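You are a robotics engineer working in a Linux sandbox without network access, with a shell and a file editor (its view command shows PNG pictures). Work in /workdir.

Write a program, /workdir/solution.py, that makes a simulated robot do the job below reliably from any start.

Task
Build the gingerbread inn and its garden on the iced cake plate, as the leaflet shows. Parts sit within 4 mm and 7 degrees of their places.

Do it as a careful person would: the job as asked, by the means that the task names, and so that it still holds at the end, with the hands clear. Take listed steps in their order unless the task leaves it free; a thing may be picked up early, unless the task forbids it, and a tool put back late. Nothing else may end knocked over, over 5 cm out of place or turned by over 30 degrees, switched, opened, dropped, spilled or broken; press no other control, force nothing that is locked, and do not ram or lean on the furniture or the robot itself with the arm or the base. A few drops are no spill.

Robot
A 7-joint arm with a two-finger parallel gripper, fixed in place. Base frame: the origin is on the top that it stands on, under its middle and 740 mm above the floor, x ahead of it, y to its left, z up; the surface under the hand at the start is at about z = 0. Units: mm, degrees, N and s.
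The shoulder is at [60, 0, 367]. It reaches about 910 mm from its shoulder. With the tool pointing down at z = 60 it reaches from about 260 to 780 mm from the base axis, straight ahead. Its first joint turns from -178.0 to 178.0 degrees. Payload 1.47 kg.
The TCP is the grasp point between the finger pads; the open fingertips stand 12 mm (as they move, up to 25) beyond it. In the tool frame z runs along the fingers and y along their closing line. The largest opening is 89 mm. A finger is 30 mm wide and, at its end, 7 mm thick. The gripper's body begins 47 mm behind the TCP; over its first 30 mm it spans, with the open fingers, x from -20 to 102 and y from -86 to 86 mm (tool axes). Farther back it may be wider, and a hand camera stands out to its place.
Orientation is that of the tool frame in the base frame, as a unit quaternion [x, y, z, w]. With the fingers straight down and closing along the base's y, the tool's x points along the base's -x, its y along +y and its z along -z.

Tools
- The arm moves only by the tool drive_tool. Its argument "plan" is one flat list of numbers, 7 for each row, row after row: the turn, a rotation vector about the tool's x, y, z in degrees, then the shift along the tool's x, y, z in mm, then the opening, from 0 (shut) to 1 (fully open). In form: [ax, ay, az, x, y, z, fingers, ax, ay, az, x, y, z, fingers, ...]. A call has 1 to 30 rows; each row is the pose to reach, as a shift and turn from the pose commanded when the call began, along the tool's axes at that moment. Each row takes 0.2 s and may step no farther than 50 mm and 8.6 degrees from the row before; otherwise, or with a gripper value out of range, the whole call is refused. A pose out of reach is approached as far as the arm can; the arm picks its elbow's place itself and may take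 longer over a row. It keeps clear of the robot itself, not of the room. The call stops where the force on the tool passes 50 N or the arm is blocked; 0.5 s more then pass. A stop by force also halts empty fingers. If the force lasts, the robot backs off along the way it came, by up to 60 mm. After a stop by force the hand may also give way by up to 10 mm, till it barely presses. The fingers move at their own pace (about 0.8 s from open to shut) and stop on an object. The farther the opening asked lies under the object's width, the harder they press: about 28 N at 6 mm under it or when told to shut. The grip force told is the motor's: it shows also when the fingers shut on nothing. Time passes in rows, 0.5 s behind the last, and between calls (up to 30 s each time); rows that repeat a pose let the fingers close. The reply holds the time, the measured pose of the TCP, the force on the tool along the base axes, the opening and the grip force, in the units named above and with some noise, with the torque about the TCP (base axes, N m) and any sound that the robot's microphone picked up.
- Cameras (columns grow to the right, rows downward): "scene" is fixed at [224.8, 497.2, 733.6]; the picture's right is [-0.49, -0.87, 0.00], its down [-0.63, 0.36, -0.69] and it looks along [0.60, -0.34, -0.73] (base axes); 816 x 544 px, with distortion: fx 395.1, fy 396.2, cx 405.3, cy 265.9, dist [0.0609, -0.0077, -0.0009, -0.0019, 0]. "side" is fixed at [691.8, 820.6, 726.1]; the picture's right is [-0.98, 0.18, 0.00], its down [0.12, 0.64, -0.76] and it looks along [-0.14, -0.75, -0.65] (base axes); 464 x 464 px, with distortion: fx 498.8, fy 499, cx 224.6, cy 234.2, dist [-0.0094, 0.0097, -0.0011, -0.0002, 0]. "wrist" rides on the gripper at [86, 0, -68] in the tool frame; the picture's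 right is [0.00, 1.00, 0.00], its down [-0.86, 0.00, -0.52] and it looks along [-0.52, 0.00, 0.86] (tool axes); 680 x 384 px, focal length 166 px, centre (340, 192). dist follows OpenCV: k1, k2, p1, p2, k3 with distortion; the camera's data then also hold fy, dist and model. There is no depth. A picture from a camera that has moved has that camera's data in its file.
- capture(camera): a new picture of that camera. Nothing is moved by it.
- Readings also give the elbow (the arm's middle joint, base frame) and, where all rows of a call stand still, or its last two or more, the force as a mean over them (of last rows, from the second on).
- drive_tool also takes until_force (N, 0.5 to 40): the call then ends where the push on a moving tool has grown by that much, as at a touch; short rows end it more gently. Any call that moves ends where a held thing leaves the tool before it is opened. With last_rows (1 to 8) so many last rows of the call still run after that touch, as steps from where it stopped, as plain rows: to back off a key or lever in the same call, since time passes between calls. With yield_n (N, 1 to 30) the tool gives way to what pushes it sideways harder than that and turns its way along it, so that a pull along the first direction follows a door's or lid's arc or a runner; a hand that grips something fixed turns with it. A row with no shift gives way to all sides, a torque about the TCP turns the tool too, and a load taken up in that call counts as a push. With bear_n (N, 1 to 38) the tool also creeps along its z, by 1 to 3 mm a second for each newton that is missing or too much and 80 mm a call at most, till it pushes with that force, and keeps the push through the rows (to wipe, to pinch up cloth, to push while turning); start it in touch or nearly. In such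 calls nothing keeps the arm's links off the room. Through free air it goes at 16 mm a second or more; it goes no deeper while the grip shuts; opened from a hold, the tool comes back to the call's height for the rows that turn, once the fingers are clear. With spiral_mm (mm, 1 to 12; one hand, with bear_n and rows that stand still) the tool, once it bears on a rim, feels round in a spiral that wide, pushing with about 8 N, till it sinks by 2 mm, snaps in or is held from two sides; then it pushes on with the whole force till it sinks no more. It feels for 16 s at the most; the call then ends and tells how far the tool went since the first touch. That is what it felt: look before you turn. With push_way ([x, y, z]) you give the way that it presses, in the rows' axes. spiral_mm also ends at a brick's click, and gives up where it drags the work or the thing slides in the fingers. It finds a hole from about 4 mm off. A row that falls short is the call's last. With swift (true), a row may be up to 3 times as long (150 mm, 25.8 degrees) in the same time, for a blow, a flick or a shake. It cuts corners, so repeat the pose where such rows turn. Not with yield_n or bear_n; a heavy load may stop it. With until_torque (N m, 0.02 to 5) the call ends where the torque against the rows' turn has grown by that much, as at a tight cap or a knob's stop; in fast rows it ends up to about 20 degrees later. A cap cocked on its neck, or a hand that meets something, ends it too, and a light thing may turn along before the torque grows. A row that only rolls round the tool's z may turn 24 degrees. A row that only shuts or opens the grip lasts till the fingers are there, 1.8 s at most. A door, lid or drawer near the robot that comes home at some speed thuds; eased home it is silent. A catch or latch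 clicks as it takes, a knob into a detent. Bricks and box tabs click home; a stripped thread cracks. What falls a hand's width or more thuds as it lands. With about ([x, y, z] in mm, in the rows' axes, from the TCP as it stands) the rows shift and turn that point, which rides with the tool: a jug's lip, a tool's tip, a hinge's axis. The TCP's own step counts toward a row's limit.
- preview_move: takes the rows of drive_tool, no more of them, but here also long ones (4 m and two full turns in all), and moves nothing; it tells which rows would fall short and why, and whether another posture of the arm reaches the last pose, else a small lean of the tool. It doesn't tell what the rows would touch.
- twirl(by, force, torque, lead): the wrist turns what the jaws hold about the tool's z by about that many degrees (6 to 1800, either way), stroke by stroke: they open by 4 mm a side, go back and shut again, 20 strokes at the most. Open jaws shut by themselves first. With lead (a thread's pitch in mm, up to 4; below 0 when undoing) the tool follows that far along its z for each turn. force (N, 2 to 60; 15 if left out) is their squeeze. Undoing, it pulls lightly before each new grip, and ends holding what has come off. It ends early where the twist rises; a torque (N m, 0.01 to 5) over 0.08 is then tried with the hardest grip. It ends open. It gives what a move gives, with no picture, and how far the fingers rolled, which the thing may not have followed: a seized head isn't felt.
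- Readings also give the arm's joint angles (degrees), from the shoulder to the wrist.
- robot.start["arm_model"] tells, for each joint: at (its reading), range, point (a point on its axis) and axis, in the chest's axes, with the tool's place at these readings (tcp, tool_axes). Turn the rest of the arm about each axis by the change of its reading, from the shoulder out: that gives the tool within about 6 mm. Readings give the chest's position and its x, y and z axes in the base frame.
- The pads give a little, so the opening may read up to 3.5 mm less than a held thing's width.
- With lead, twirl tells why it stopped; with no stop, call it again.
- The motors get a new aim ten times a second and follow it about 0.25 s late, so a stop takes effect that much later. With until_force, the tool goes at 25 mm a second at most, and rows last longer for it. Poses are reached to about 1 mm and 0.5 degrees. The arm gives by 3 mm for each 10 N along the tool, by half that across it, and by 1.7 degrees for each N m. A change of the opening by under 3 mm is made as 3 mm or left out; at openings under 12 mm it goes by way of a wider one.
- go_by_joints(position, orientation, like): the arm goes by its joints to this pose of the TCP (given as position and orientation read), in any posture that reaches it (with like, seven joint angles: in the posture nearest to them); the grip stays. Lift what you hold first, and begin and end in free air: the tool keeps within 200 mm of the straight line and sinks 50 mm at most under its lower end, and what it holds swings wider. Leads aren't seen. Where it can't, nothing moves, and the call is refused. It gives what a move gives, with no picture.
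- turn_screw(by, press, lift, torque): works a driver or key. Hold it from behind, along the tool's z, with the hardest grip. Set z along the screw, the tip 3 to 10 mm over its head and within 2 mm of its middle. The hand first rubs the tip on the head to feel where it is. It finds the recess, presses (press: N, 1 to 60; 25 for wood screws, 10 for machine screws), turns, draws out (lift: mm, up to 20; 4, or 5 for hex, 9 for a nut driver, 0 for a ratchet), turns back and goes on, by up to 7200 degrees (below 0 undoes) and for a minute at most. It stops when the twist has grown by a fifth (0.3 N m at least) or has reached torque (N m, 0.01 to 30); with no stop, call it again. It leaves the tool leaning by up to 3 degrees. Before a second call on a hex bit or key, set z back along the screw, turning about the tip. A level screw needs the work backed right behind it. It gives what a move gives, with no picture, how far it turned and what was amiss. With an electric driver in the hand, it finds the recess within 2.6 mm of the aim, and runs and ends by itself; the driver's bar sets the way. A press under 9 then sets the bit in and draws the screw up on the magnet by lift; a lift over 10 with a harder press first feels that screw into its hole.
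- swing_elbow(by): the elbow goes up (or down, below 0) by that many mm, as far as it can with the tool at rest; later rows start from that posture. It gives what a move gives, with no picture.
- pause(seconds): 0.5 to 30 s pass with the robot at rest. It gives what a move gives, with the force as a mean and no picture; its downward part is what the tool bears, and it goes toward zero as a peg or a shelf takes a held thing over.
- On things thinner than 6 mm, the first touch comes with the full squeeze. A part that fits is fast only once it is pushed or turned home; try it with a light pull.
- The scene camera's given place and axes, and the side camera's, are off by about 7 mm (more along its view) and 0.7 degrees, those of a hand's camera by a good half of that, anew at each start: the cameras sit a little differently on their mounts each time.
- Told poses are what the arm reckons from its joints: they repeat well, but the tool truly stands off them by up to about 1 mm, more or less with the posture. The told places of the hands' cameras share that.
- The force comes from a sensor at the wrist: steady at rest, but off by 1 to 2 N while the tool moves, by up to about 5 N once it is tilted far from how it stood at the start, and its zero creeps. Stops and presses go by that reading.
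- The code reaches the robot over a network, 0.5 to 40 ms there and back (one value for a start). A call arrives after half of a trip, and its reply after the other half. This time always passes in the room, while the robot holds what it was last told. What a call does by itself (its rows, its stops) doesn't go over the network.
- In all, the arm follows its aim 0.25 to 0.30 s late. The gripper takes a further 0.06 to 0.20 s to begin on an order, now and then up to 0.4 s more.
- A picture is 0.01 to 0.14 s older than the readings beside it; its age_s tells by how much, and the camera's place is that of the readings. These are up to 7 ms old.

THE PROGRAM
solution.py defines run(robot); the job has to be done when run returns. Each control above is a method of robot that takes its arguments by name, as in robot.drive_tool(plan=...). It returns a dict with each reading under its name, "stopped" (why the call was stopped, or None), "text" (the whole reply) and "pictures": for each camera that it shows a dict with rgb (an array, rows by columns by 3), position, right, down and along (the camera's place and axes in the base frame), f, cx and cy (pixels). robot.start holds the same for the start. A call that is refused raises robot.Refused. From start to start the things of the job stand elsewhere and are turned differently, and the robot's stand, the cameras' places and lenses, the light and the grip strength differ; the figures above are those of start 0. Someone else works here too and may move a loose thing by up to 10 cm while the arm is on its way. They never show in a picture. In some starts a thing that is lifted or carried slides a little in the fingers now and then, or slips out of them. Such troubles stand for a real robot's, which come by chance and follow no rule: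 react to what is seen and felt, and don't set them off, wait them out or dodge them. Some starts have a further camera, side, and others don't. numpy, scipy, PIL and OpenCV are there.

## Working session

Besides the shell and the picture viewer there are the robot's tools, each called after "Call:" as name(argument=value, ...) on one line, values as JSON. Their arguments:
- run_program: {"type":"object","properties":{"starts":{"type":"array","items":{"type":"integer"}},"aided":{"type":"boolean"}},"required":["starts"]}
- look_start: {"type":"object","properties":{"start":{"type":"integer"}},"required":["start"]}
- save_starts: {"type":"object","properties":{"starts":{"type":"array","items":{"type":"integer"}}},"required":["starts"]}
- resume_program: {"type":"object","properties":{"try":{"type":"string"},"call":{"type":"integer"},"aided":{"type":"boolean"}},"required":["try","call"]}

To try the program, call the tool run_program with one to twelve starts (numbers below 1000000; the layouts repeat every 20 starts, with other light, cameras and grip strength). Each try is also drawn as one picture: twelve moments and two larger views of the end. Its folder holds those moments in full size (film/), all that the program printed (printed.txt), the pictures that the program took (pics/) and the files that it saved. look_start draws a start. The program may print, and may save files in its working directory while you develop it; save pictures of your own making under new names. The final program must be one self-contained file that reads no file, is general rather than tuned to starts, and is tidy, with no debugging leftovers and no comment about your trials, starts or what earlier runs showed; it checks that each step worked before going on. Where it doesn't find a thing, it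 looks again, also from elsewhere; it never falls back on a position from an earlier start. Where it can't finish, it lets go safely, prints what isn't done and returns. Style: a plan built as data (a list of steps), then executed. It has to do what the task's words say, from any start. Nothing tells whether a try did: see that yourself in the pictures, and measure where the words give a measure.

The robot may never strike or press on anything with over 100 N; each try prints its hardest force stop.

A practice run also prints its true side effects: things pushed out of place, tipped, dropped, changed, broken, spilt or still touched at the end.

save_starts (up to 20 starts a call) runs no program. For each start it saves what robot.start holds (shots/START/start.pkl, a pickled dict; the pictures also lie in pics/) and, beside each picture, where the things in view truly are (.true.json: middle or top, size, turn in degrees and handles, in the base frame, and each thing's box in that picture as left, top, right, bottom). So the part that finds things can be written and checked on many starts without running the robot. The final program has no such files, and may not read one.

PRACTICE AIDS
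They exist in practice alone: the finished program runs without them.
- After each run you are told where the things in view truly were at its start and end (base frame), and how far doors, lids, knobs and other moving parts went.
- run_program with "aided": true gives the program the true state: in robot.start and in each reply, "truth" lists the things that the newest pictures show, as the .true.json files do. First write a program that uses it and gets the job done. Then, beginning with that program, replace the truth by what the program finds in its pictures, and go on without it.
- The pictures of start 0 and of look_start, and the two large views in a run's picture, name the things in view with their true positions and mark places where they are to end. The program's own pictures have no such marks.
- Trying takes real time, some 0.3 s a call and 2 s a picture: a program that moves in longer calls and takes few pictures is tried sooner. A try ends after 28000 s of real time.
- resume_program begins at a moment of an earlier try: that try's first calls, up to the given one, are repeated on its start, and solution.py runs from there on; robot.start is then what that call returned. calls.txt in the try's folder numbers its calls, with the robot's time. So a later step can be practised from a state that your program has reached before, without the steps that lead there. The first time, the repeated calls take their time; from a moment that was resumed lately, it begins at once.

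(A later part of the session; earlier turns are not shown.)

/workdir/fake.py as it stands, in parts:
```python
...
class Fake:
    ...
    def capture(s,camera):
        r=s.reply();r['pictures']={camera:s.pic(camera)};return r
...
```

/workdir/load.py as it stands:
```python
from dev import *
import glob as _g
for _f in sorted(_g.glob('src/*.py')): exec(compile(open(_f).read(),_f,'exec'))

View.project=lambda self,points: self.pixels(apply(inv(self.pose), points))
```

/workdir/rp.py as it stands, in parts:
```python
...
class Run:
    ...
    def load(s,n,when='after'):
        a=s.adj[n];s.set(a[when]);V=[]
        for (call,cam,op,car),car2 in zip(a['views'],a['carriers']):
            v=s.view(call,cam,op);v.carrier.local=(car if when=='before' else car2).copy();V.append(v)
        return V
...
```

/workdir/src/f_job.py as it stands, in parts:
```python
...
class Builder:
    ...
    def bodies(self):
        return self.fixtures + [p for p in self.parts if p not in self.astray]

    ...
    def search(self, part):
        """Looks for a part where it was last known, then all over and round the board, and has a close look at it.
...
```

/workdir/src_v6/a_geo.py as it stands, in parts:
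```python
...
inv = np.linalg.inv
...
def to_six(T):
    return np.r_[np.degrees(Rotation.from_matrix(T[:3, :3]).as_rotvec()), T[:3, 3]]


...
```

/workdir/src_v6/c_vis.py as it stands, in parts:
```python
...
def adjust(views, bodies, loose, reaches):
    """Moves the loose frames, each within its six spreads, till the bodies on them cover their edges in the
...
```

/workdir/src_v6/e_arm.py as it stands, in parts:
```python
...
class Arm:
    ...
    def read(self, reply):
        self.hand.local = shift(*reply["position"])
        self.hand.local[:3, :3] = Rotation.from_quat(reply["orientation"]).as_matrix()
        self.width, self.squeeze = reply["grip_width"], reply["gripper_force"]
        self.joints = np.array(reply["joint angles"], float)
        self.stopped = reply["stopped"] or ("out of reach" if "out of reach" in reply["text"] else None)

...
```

View /workdir/v/a.png

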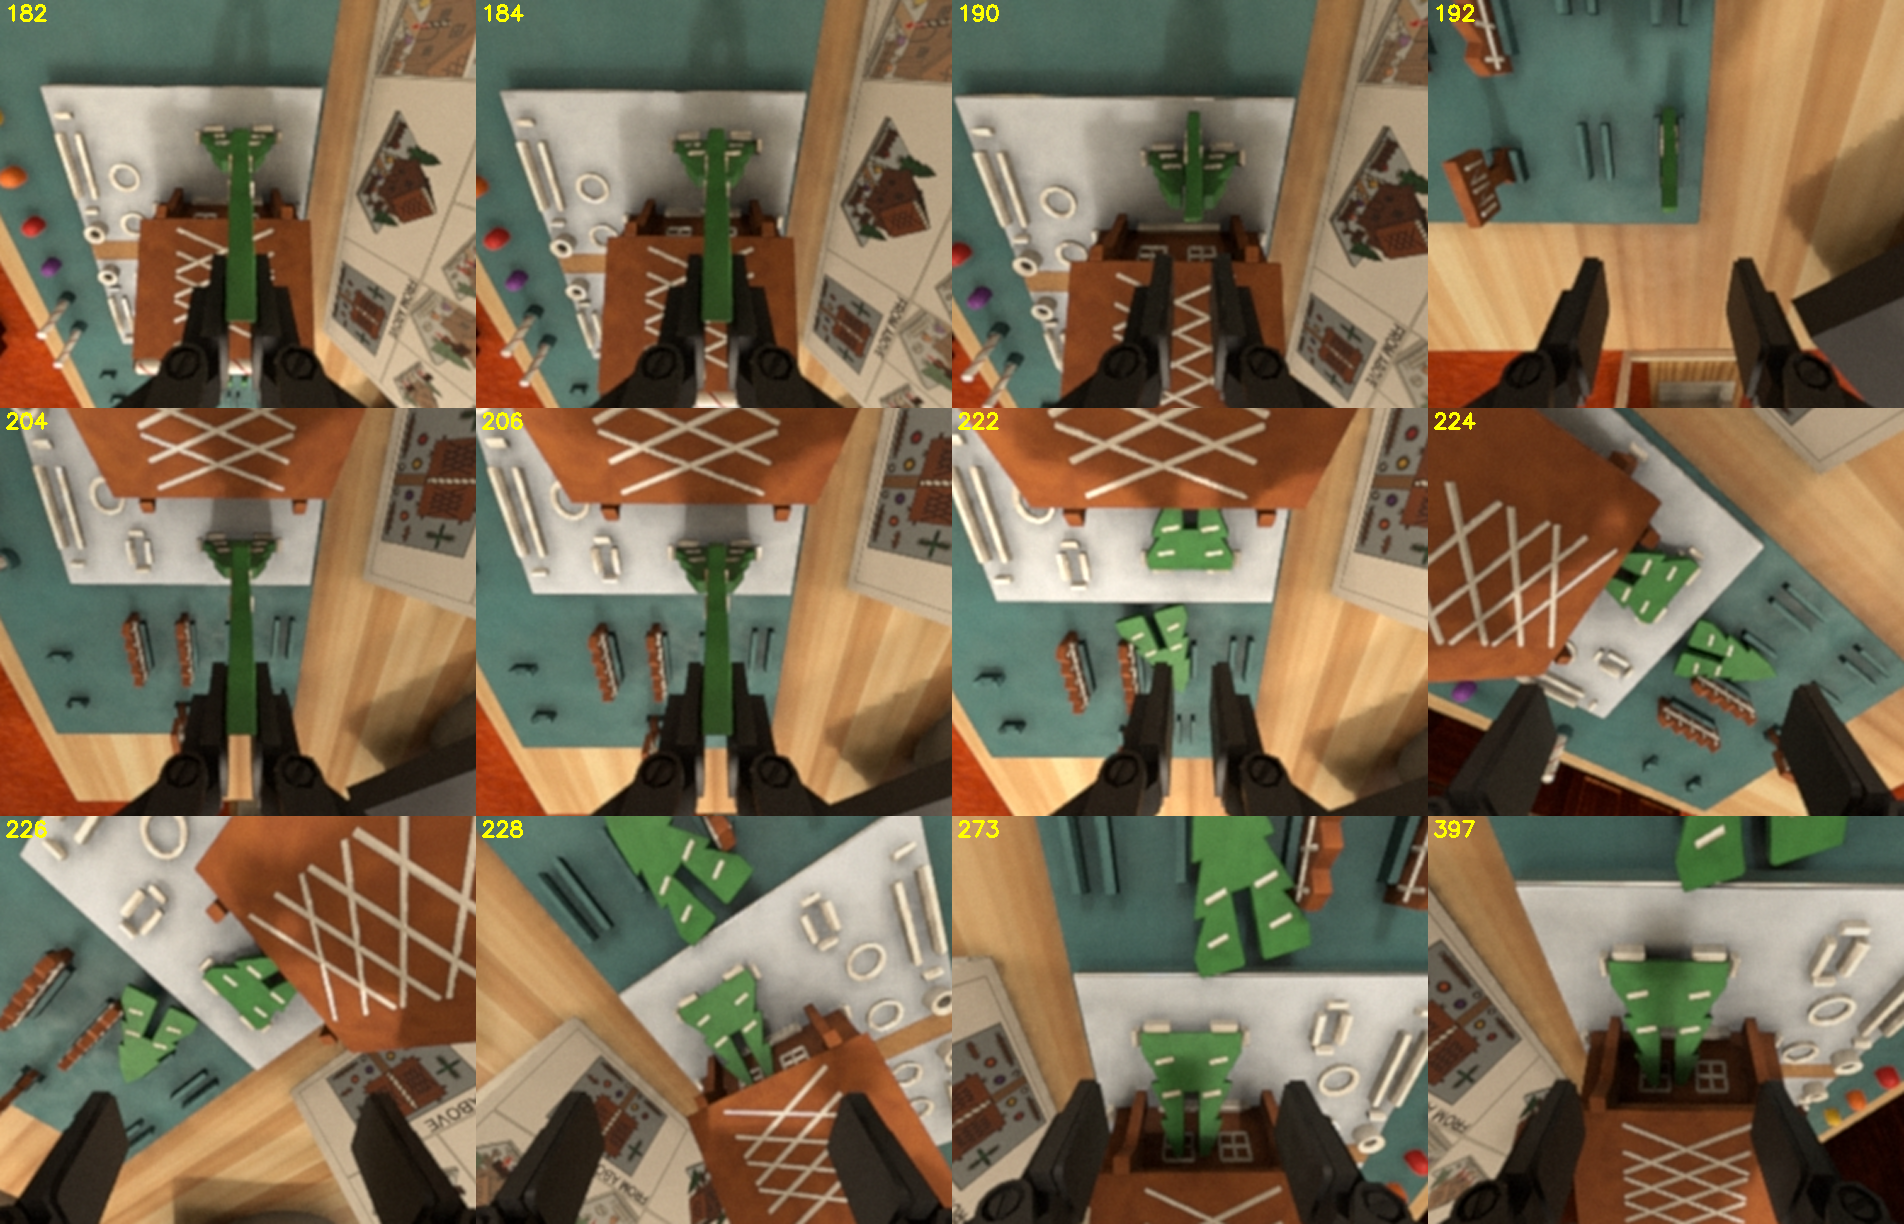

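```bash
cd /workdir && cp solution.py final_v7.py && rm -rf src_v7 && cp -r src src_v7 && cat > solution.py <<'E'
import numpy as np
def run(robot):
    r = robot.capture(camera="wrist")
    c, s = np.cos(np.radians(139.8)), np.sin(np.radians(139.8))
    R = np.array([[c, s, 0], [-s, c, 0], [0, 0, 1]])
    print("w", r["grip_width"], "g", r["gripper_force"])
    for t in r["truth"]:
        d = R @ (np.array(t["centre"]) - r["position"])
        if "fir" in t["name"] and abs(d[0]) < 80:
            print(t["name"], d.round(1), t["tilt"], t["yaw"])
E
```

```text
(no output)
```

Call:
resume_program(try="028_start85", call=201, aided=true)

```text
start 85: the program crashed; ended at 398 s after 1 calls; force stops 0; side effects: ginger crown1 is still touched; picture: runs/029_start85/film.png
truly, at the start (base frame, mm): iced cake plate middle [579.0, 84.0, 29.0], turned 140.0 degrees; gingerbread side wall middle [867.0, -10.0, 44.0], turned 140.0 degrees; gingerbread gable middle [733.0, -169.0, 77.0], turned 140.0 degrees; gingerbread roof middle [800.0, -89.0, 62.0], turned 140.0 degrees; split fir biscuit middle [381.0, 198.0, 52.0], turned 140.0 degrees; pointed fir biscuit middle [347.0, 158.0, 60.0], turned 140.0 degrees; gingerbread fence middle [407.0, 244.0, 32.0], turned 140.0 degrees; gingerbread side wall middle [901.0, 30.0, 44.0], turned 140.0 degrees; gingerbread gable middle [766.0, -129.0, 77.0], turned 140.0 degrees; gingerbread roof middle [833.0, -50.0, 62.0], turned 140.0 degrees; split fir biscuit middle [305.0, 263.0, 52.0], turned 140.0 degrees; pointed fir biscuit middle [271.0, 223.0, 60.0], turned 140.0 degrees; gingerbread fence middle [441.0, 284.0, 32.0], turned 140.0 degrees; gingerbread sign middle [340.0, 319.0, 45.0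], turned 140.0 degrees; short peppermint stick middle [624.0, 268.0, 44.0], turned 140.0 degrees; short peppermint stick middle [582.0, 304.0, 44.0], turned 140.0 degrees
truly, at the end (base frame, mm): iced cake plate middle [579.0, 84.0, 29.0], turned 140.0 degrees; gingerbread side wall middle [599.0, 21.0, 60.0], turned 50.0 degrees; gingerbread gable middle [586.0, 92.0, 93.0], turned 140.0 degrees; gingerbread roof middle [526.0, 84.0, 126.0], turned -130.0 degrees; split fir biscuit middle [644.0, -30.0, 68.0], turned -130.0 degrees; pointed fir biscuit middle [643.0, -30.0, 76.0], turned -41.0 degrees; gingerbread fence middle [407.0, 244.0, 32.0], turned 140.0 degrees; gingerbread side wall middle [515.0, 92.0, 60.0], turned 50.0 degrees; gingerbread gable middle [527.0, 22.0, 93.0], turned 140.0 degrees; gingerbread roof middle [587.0, 30.0, 126.0], turned -130.0 degrees; split fir biscuit middle [457.0, 128.0, 68.0], turned -130.0 degrees; pointed fir biscuit middle [271.0, 223.0, 60.0], turned 141.0 degrees; gingerbread fence middle [441.0, 284.0, 32.0], turned 140.0 degrees; gingerbread sign middle [340.0, 319.0, 45.0], turned 140.0 degrees; short peppermint stick middle [624.0, 268.0, 44.0], turned 140.0 degrees; short peppermint stick middle [582.0, 304.0, 44.0], turned 140.0 degrees
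Traceback (most recent call last):
  File "solution.py", line 6, in run
    print("w", r["grip_width"], "g", r["gripper_force"])
               ~^^^^^^^^^^^^^^
KeyError: 'grip_width'
```

Call:
resume_program(try="028_start85", call=206, aided=true)

```text
start 85: the program crashed; ended at 406 s after 1 calls; force stops 0; side effects: ginger crown1 is still touched; picture: runs/030_start85/film.png
truly, at the start (base frame, mm): iced cake plate middle [579.0, 84.0, 29.0], turned 140.0 degrees; gingerbread side wall middle [867.0, -10.0, 44.0], turned 140.0 degrees; gingerbread gable middle [733.0, -169.0, 77.0], turned 140.0 degrees; gingerbread roof middle [800.0, -89.0, 62.0], turned 140.0 degrees; split fir biscuit middle [381.0, 198.0, 52.0], turned 140.0 degrees; pointed fir biscuit middle [347.0, 158.0, 60.0], turned 140.0 degrees; gingerbread fence middle [407.0, 244.0, 32.0], turned 140.0 degrees; gingerbread side wall middle [901.0, 30.0, 44.0], turned 140.0 degrees; gingerbread gable middle [766.0, -129.0, 77.0], turned 140.0 degrees; gingerbread roof middle [833.0, -50.0, 62.0], turned 140.0 degrees; split fir biscuit middle [305.0, 263.0, 52.0], turned 140.0 degrees; pointed fir biscuit middle [271.0, 223.0, 60.0], turned 140.0 degrees; gingerbread fence middle [441.0, 284.0, 32.0], turned 140.0 degrees; gingerbread sign middle [340.0, 319.0, 45.0], turned 140.0 degrees; short peppermint stick middle [624.0, 268.0, 44.0], turned 140.0 degrees; short peppermint stick middle [582.0, 304.0, 44.0], turned 140.0 degrees
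truly, at the end (base frame, mm): iced cake plate middle [579.0, 84.0, 29.0], turned 140.0 degrees; gingerbread side wall middle [599.0, 21.0, 60.0], turned 50.0 degrees; gingerbread gable middle [586.0, 92.0, 93.0], turned 140.0 degrees; gingerbread roof middle [526.0, 84.0, 126.0], turned -130.0 degrees; split fir biscuit middle [644.0, -30.0, 68.0], turned -130.0 degrees; pointed fir biscuit middle [643.0, -30.0, 76.0], turned -41.0 degrees; gingerbread fence middle [407.0, 244.0, 32.0], turned 140.0 degrees; gingerbread side wall middle [515.0, 92.0, 60.0], turned 50.0 degrees; gingerbread gable middle [527.0, 22.0, 93.0], turned 140.0 degrees; gingerbread roof middle [587.0, 30.0, 126.0], turned -130.0 degrees; split fir biscuit middle [457.0, 128.0, 68.0], turned -130.0 degrees; pointed fir biscuit middle [455.0, 129.0, 159.0], turned 140.0 degrees; gingerbread fence middle [441.0, 284.0, 32.0], turned 140.0 degrees; gingerbread sign middle [340.0, 319.0, 45.0], turned 140.0 degrees; short peppermint stick middle [624.0, 268.0, 44.0], turned 140.0 degrees; short peppermint stick middle [582.0, 304.0, 44.0], turned 140.0 degrees
Traceback (most recent call last):
  File "solution.py", line 6, in run
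    print("w", r["grip_width"], "g", r["gripper_force"])
               ~^^^^^^^^^^^^^^
KeyError: 'grip_width'
```

```bash
cd /workdir && cp final_v7.py solution.py; for d in runs/02[0-5]_start*; do [ -f $d/log.txt ] && awk -v d=${d#runs/} '/put pointed/{f=1} /SITS|TROUBLE/{f=0} f&&/truth-model/{sub(/.*truth-model: /,""); if(++n%2==0) s=s" | "$0} END{print d s}' $d/log.txt; done | sed 's/pointed fir#//g; s/  */ /g; s/yaw [-0-9]*//g' | cut -c1-110
```

```text
020_start0
022_start0 | 8 [-0.4 -0.4 -0.2] tilt 0/1  | 9 [ 0.2 -0. 0.1] tilt 0/0 
022_start1 | 9 [-1.4 0. -0.5] tilt 1/0  | 8 [-0.6 -0.1 0.3] tilt 0/0 
022_start2 | 9 [-1. -0.5 0.2] tilt 0/0  | 8 [ 0.2 -0.5 0.1] tilt 0/0 
022_start3 | 8 [-0.5 0.6 0.4] tilt 1/0 
022_start4
022_start5 | 8 [ 0.1 -0. -0. ] tilt 1/0  | 9 [-0.4 -0.4 0.2] tilt 1/0 
022_start6 | 8 [-0.5 -0.1 0.5] tilt 0/0  | 9 [0.5 0.5 0. ] tilt 0/0 
022_start7 | 9 [-0.9 0.6 -0.3] tilt 0/0  | 8 [2. 0.2 0.5] tilt 1/0 
023_start40 | 8 [-0.5 0.2 -0.2] tilt 0/0  | 9 [ 1.6 -0.2 -0.6] tilt 0/0 
023_start41 | 9 [-0.7 0.3 -0.2] tilt 0/0  | 8 [-0.4 0.4 -0.2] tilt 0/0 
023_start42 | 8 [ 0.1 -0.5 0.5] tilt 0/0  | 9 [-0.3 0.5 0.6] tilt 0/0 
023_start43 | 8 [ 0.5 0.1 -0.5] tilt 1/0  | 9 [-1.3 0.6 -0.1] tilt 1/0 
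023_start44 | 8 [ 0.4 0.4 -0.2] tilt 1/0  | 9 [-0.5 -0. -0.1] tilt 1/0 
023_start45 | 8 [ 0.2 -0.3 -0.4] tilt 1/0  | 9 [ 1.4 0.6 -0.6] tilt 1/0 
023_start46 | 8 [-0.4 0.3 -0. ] tilt 0/0  | 9 [ 0.2 0. -0.2] tilt 0/0 
023_start48 | 8 [-0. -0.1 -0.2] tilt 0/0  | 9 [-0.7 0.3 -0.7] tilt 0/0 
023_start50 | 8 [-1.8 -0.4 0.1] tilt 0/0  | 9 [1.1 0.3 0.4] tilt 0/0 
024_start51 | 8 [-0.8 0. 0.1] tilt 1/1  | 9 [ 0.7 -0.1 -0.3] tilt 0/0 
024_start52 | 8 [ 0.4 -0.3 -0.4] tilt 0/0  | 9 [ 2.8 -0.1 0.3] tilt 1/0 
024_start53 | fence#11 [0.8 3. 0. ] tilt 0/0  ; roof#2 [-3.2 -0.6 1.1] tilt 50/50  ; 9 [0.1 0.4 0.9] tilt 1/0 
024_start54 | 8 [-1.1 -0.6 -0.2] tilt 1/0  | 9 [-0.4 0.4 -0.1] tilt 0/0 
024_start55 | 8 [-0.6 -0.4 -0.3] tilt 0/0  | 9 [1.3 0. 0.2] tilt 0/0 
024_start56 | 9 [-2.5 0.3 -0.2] tilt 1/0 
025_start57 | 8 [-0.6 -0.5 -0.3] tilt 0/0  | 9 [ 0.5 -0.6 -0.6] tilt 1/0 
025_start58 | 8 [0.4 0.1 0.2] tilt 0/0  | 9 [-0.7 0.3 0.2] tilt 0/0 
025_start59 | 8 [ 0.1 -0.4 0.2] tilt 0/0  | roof#2 [3.7 0.4 0. ] tilt 50/50  ; 9 [-0.3 -0.1 0.1] tilt 0/0 
025_start60 | 8 [-0.4 -0.4 -0.6] tilt 0/0  | 9 [ 1.7 -0.1 -0.1] tilt 0/0 
025_start61 | 8 [-0.7 -0.4 0.4] tilt 0/0  | split fir#6 [-1.9 2. -1.2] tilt 0/0  ; 8 [-3. -1.8 -1.2] tilt 0/0 
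025_start62 | 8 [ 0.3 -0.2 -0.2] tilt 0/0  | 9 [ 0. 0.6 -0.3] tilt 0/0 
025_start63 | 8 [ 0.1 -0.2 -0.2] tilt 0/0  | 9 [ 0.2 0.5 -0.3] tilt 0/0 
025_start64 | 8 [-0.3 -0.1 0.3] tilt 0/0  | 9 [-0.9 -0.6 -0.1] tilt 0/0 
025_start65 | 8 [0.5 0.6 0.5] tilt 0/0  | 9 [ 1.7 -0.9 -0.5] tilt 0/0 
025_start66 | 8 [-1.1 -0.1 -0.2] tilt 0/0  | 9 [ 0.5 0.1 -0.1] tilt 0/0 
025_start67 | 8 [-0.4 -0.4 0. ] tilt 1/1  | split fir#6 [-2.4 1.8 -0.9] tilt 0/0  ; 9 [-0.7 0. -0.1] tilt 0/1 
025_start68 | 8 [-1.1 -0.3 0.1] tilt 0/0  | 9 [-0.7 -0.8 0.3] tilt 1/0 
```

```bash
cd /workdir && cmp solution.py final_v7.py; cat > pk.py <<'E'
import re,glob,sys,os,collections,numpy as np
D=collections.defaultdict(list)
num=lambda s:[float(x) for x in s.split()]
for d in sorted(sum((glob.glob(f'runs/{a}*') for a in sys.argv[1:]),[])):
    if not os.path.exists(d+'/log.txt'): continue
    cur=None;seen=set()
    for l in open(d+'/log.txt'):
        t=re.sub(' +',' ',l.split('] ',1)[-1].strip())
        if t.startswith('pick'):
            m=re.match(r'pick (.*?#\d+)',t);cur=dict(n=m[1],T=[],f=None,d=d[5:]) if m[1] not in seen else None;seen.add(m[1])
        elif cur:
            m=re.search(r'fit(\d+) '+cur['n']+r' \[(.*?)\]',t)
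            if m and cur['f'] is None: cur['f']=num(m[2]);cur['k']=int(m[1])
            m=re.search(r'truth-model: .*?'+cur['n']+r' \[(.*?)\]',t)
            if m and cur['f']:
                cur['T'].append(num(m[1]))
                if len(cur['T'])==2: D[cur['n']].append(cur)
            if t.startswith('!!'): cur=None
import pickle
for n,L in sorted(D.items()):
    rows=[]
    for c in L:
        T=np.mean(c['T'][:2],0)
        if abs(T[2])>1.5: continue
        A=pickle.load(open(f"runs/{c['d']}/adj.pkl",'rb'));a,b=A[c['k']]['after'],A[c['k']+1]['after']
        s=np.sign((a['hand'][0][:3,:3]@b[n][0][:3,0])@(a['board'][0]@a[n][0])[:3,0])
        rows.append((c['f'][3],s*T[0],c['f'][4],c['f'][2]))
    f,T,fy,fa=np.array(rows).T;rms=lambda x:np.sqrt((x**2).mean())
    print(f"{n:14s} n{len(f)} fit x {f.mean():5.2f}±{f.std():.2f} | err with fit {T.mean():5.2f} rms {rms(T):.2f} max {abs(T).max():.1f} | without {(T+f).mean():5.2f} rms {rms(T+f):.2f} max {abs(T+f).max():.1f} | 0.3: {rms(T+.7*f):.2f} | y {fy.mean():.2f}±{fy.std():.2f} yaw ±{fa.std():.2f}")
E
python3 pk.py 022 023 024 025
```

```text
fence#10       n24 fit x -0.03±0.32 | err with fit  0.19 rms 0.58 max 1.6 | without  0.16 rms 0.46 max 1.4 | 0.3: 0.48 | y -0.36±0.75 yaw ±0.27
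fence#11       n28 fit x  0.09±0.32 | err with fit  0.02 rms 0.51 max 1.0 | without  0.11 rms 0.47 max 1.2 | 0.3: 0.46 | y -0.33±0.67 yaw ±0.24
gable#4        n31 fit x -0.10±0.37 | err with fit  0.35 rms 0.69 max 1.4 | without  0.26 rms 0.72 max 1.6 | 0.3: 0.69 | y -0.13±0.79 yaw ±0.07
gable#5        n30 fit x -0.06±0.46 | err with fit  0.14 rms 0.61 max 1.2 | without  0.08 rms 0.80 max 1.6 | 0.3: 0.72 | y -0.18±0.84 yaw ±0.08
pointed fir#8  n30 fit x -0.08±0.60 | err with fit  0.07 rms 0.64 max 1.4 | without -0.01 rms 0.75 max 1.9 | 0.3: 0.66 | y 0.07±0.56 yaw ±0.56
pointed fir#9  n32 fit x -0.32±0.68 | err with fit  0.35 rms 0.95 max 2.7 | without  0.04 rms 0.62 max 1.5 | 0.3: 0.65 | y -0.03±0.87 yaw ±0.60
roof#2         n29 fit x  0.32±0.50 | err with fit -0.22 rms 0.64 max 1.5 | without  0.10 rms 0.58 max 1.4 | 0.3: 0.53 | y -0.24±0.89 yaw ±0.12
roof#3         n31 fit x  0.09±0.47 | err with fit -0.02 rms 0.60 max 1.4 | without  0.07 rms 0.41 max 1.0 | 0.3: 0.42 | y -0.27±0.74 yaw ±0.22
sign#12        n27 fit x  0.17±0.34 | err with fit -0.08 rms 0.54 max 1.3 | without  0.10 rms 0.48 max 1.1 | 0.3: 0.46 | y 0.01±0.97 yaw ±0.28
split fir#6    n31 fit x -0.25±0.53 | err with fit  0.23 rms 0.68 max 1.5 | without -0.02 rms 0.53 max 1.5 | 0.3: 0.51 | y -0.09±0.68 yaw ±0.50
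split fir#7    n33 fit x -0.07±0.44 | err with fit  0.05 rms 0.60 max 1.4 | without -0.02 rms 0.65 max 1.8 | 0.3: 0.60 | y -0.12±1.00 yaw ±0.37
stick#13       n33 fit x -0.03±0.35 | err with fit  0.25 rms 0.59 max 1.6 | without  0.22 rms 0.53 max 1.4 | 0.3: 0.53 | y 0.88±0.34 yaw ±0.02
stick#14       n30 fit x -0.09±0.36 | err with fit  0.32 rms 0.57 max 1.3 | without  0.23 rms 0.56 max 1.3 | 0.3: 0.54 | y 0.88±0.41 yaw ±0.02
wall#0         n31 fit x -0.19±0.62 | err with fit  0.40 rms 0.72 max 1.9 | without  0.20 rms 0.58 max 1.2 | 0.3: 0.55 | y -0.19±0.86 yaw ±0.32
wall#1         n26 fit x -0.13±0.46 | err with fit  0.17 rms 0.61 max 1.3 | without  0.04 rms 0.62 max 1.5 | 0.3: 0.58 | y -0.16±0.73 yaw ±0.15
```

```bash
cd /workdir && export OMP_NUM_THREADS=1; cat > pk2.py <<'E'
import sys;sys.argv=['x','022','023','024','025']
exec(open('pk.py').read().split('import pickle')[0]);DD=D
from rp import *
S=(3,.4,.25,.15,.08)
for n in ('pointed fir#8','pointed fir#9','roof#2','gable#5','wall#0'):
    rows=[]
    for c in DD[n]:
        T=np.mean(c['T'][:2],0)
        if abs(T[2])>1.5: continue
        R=Run(c['d']+'/');A=R.adj;a,b=A[c['k']]['after'],A[c['k']+1]['after']
        s=np.sign((a['hand'][0][:3,:3]@b[n][0][:3,0])@(a['board'][0]@a[n][0])[:3,0]);true=s*T[0]+c['f'][3];r=[]
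        for sx in S:
            V=R.load(c['k'],'before');p=R.F[n];was=p.local
            f,e=adjust(V,R.b.bodies(),{p:(0.1,0.01,2.0,sx,2.0,0.01)},(6,3,2))[p];r.append((true-to_six(inv(was)@p.local)[3],f/e))
        rows.append(r)
    rows=np.array(rows);print(n,'rms',np.sqrt((rows[...,0]**2).mean(0)).round(2),'max',abs(rows[...,0]).max(0).round(1),'min share',rows[...,1].min(0).round(2))
E
python3 pk2.py
```

```text
Traceback (most recent call last):
  File "/workdir/pk2.py", line 10, in <module>
    R=Run(c['d']+'/');A=R.adj;a,b=A[c['k']]['after'],A[c['k']+1]['after']
  File "/workdir/rp.py", line 10, in __init__
    calls=[int(l.split()[0]) for l in open(s.dir+'/calls.txt') if 'capture' in l]
                                      ~~~~^^^^^^^^^^^^^^^^^^^^
NotADirectoryError: [Errno 20] Not a directory: 'runs/022_start1/adj.pkl/calls.txt'
```

```bash
cd /workdir && ls && wc -l src/*.py && cmp solution.py final_v7.py && echo same
```

```text
P.json
__pycache__
all.sh
an.py
ba.py
cal2.pkl
cal_002_start3.pkl
col.py
col2.py
dbg.py
dev.py
dr.py
e1.py
ed.py
ev.py
fake.py
fin.py
final_v7.py
fitkit.py
gcost.py
gs.py
gum.py
hd.py
hp.py
ih.py
inj.py
k1.py
kin.py
lay.py
lf.py
lg.sh
load.py
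m27.py
meas.py
meas2.py
meas3.py
mfit.py
mi.py
mk.sh
pics
pk.py
pk2.py
plan_all.txt
rg.py
ring.py
roofs.py
rp.py
rq.py
rs.py
runs
sh.sh
shots
sl.py
solution.py
src
src_old
src_v1
src_v2
src_v3
src_v4
src_v5
src_v6
src_v7
st.py
start0
t.py
t2.py
t3.py
t4.py
tl.py
tw.py
v
x1.py
x2.py
x3.py
x4.py
x5.py
xbase.py
xr.py
  140 src/a_geo.py
  174 src/b_kit.py
  336 src/c_vis.py
  412 src/d_plan.py
  139 src/d_seek.py
  141 src/e_arm.py
  521 src/f_job.py
 1863 total
same
```

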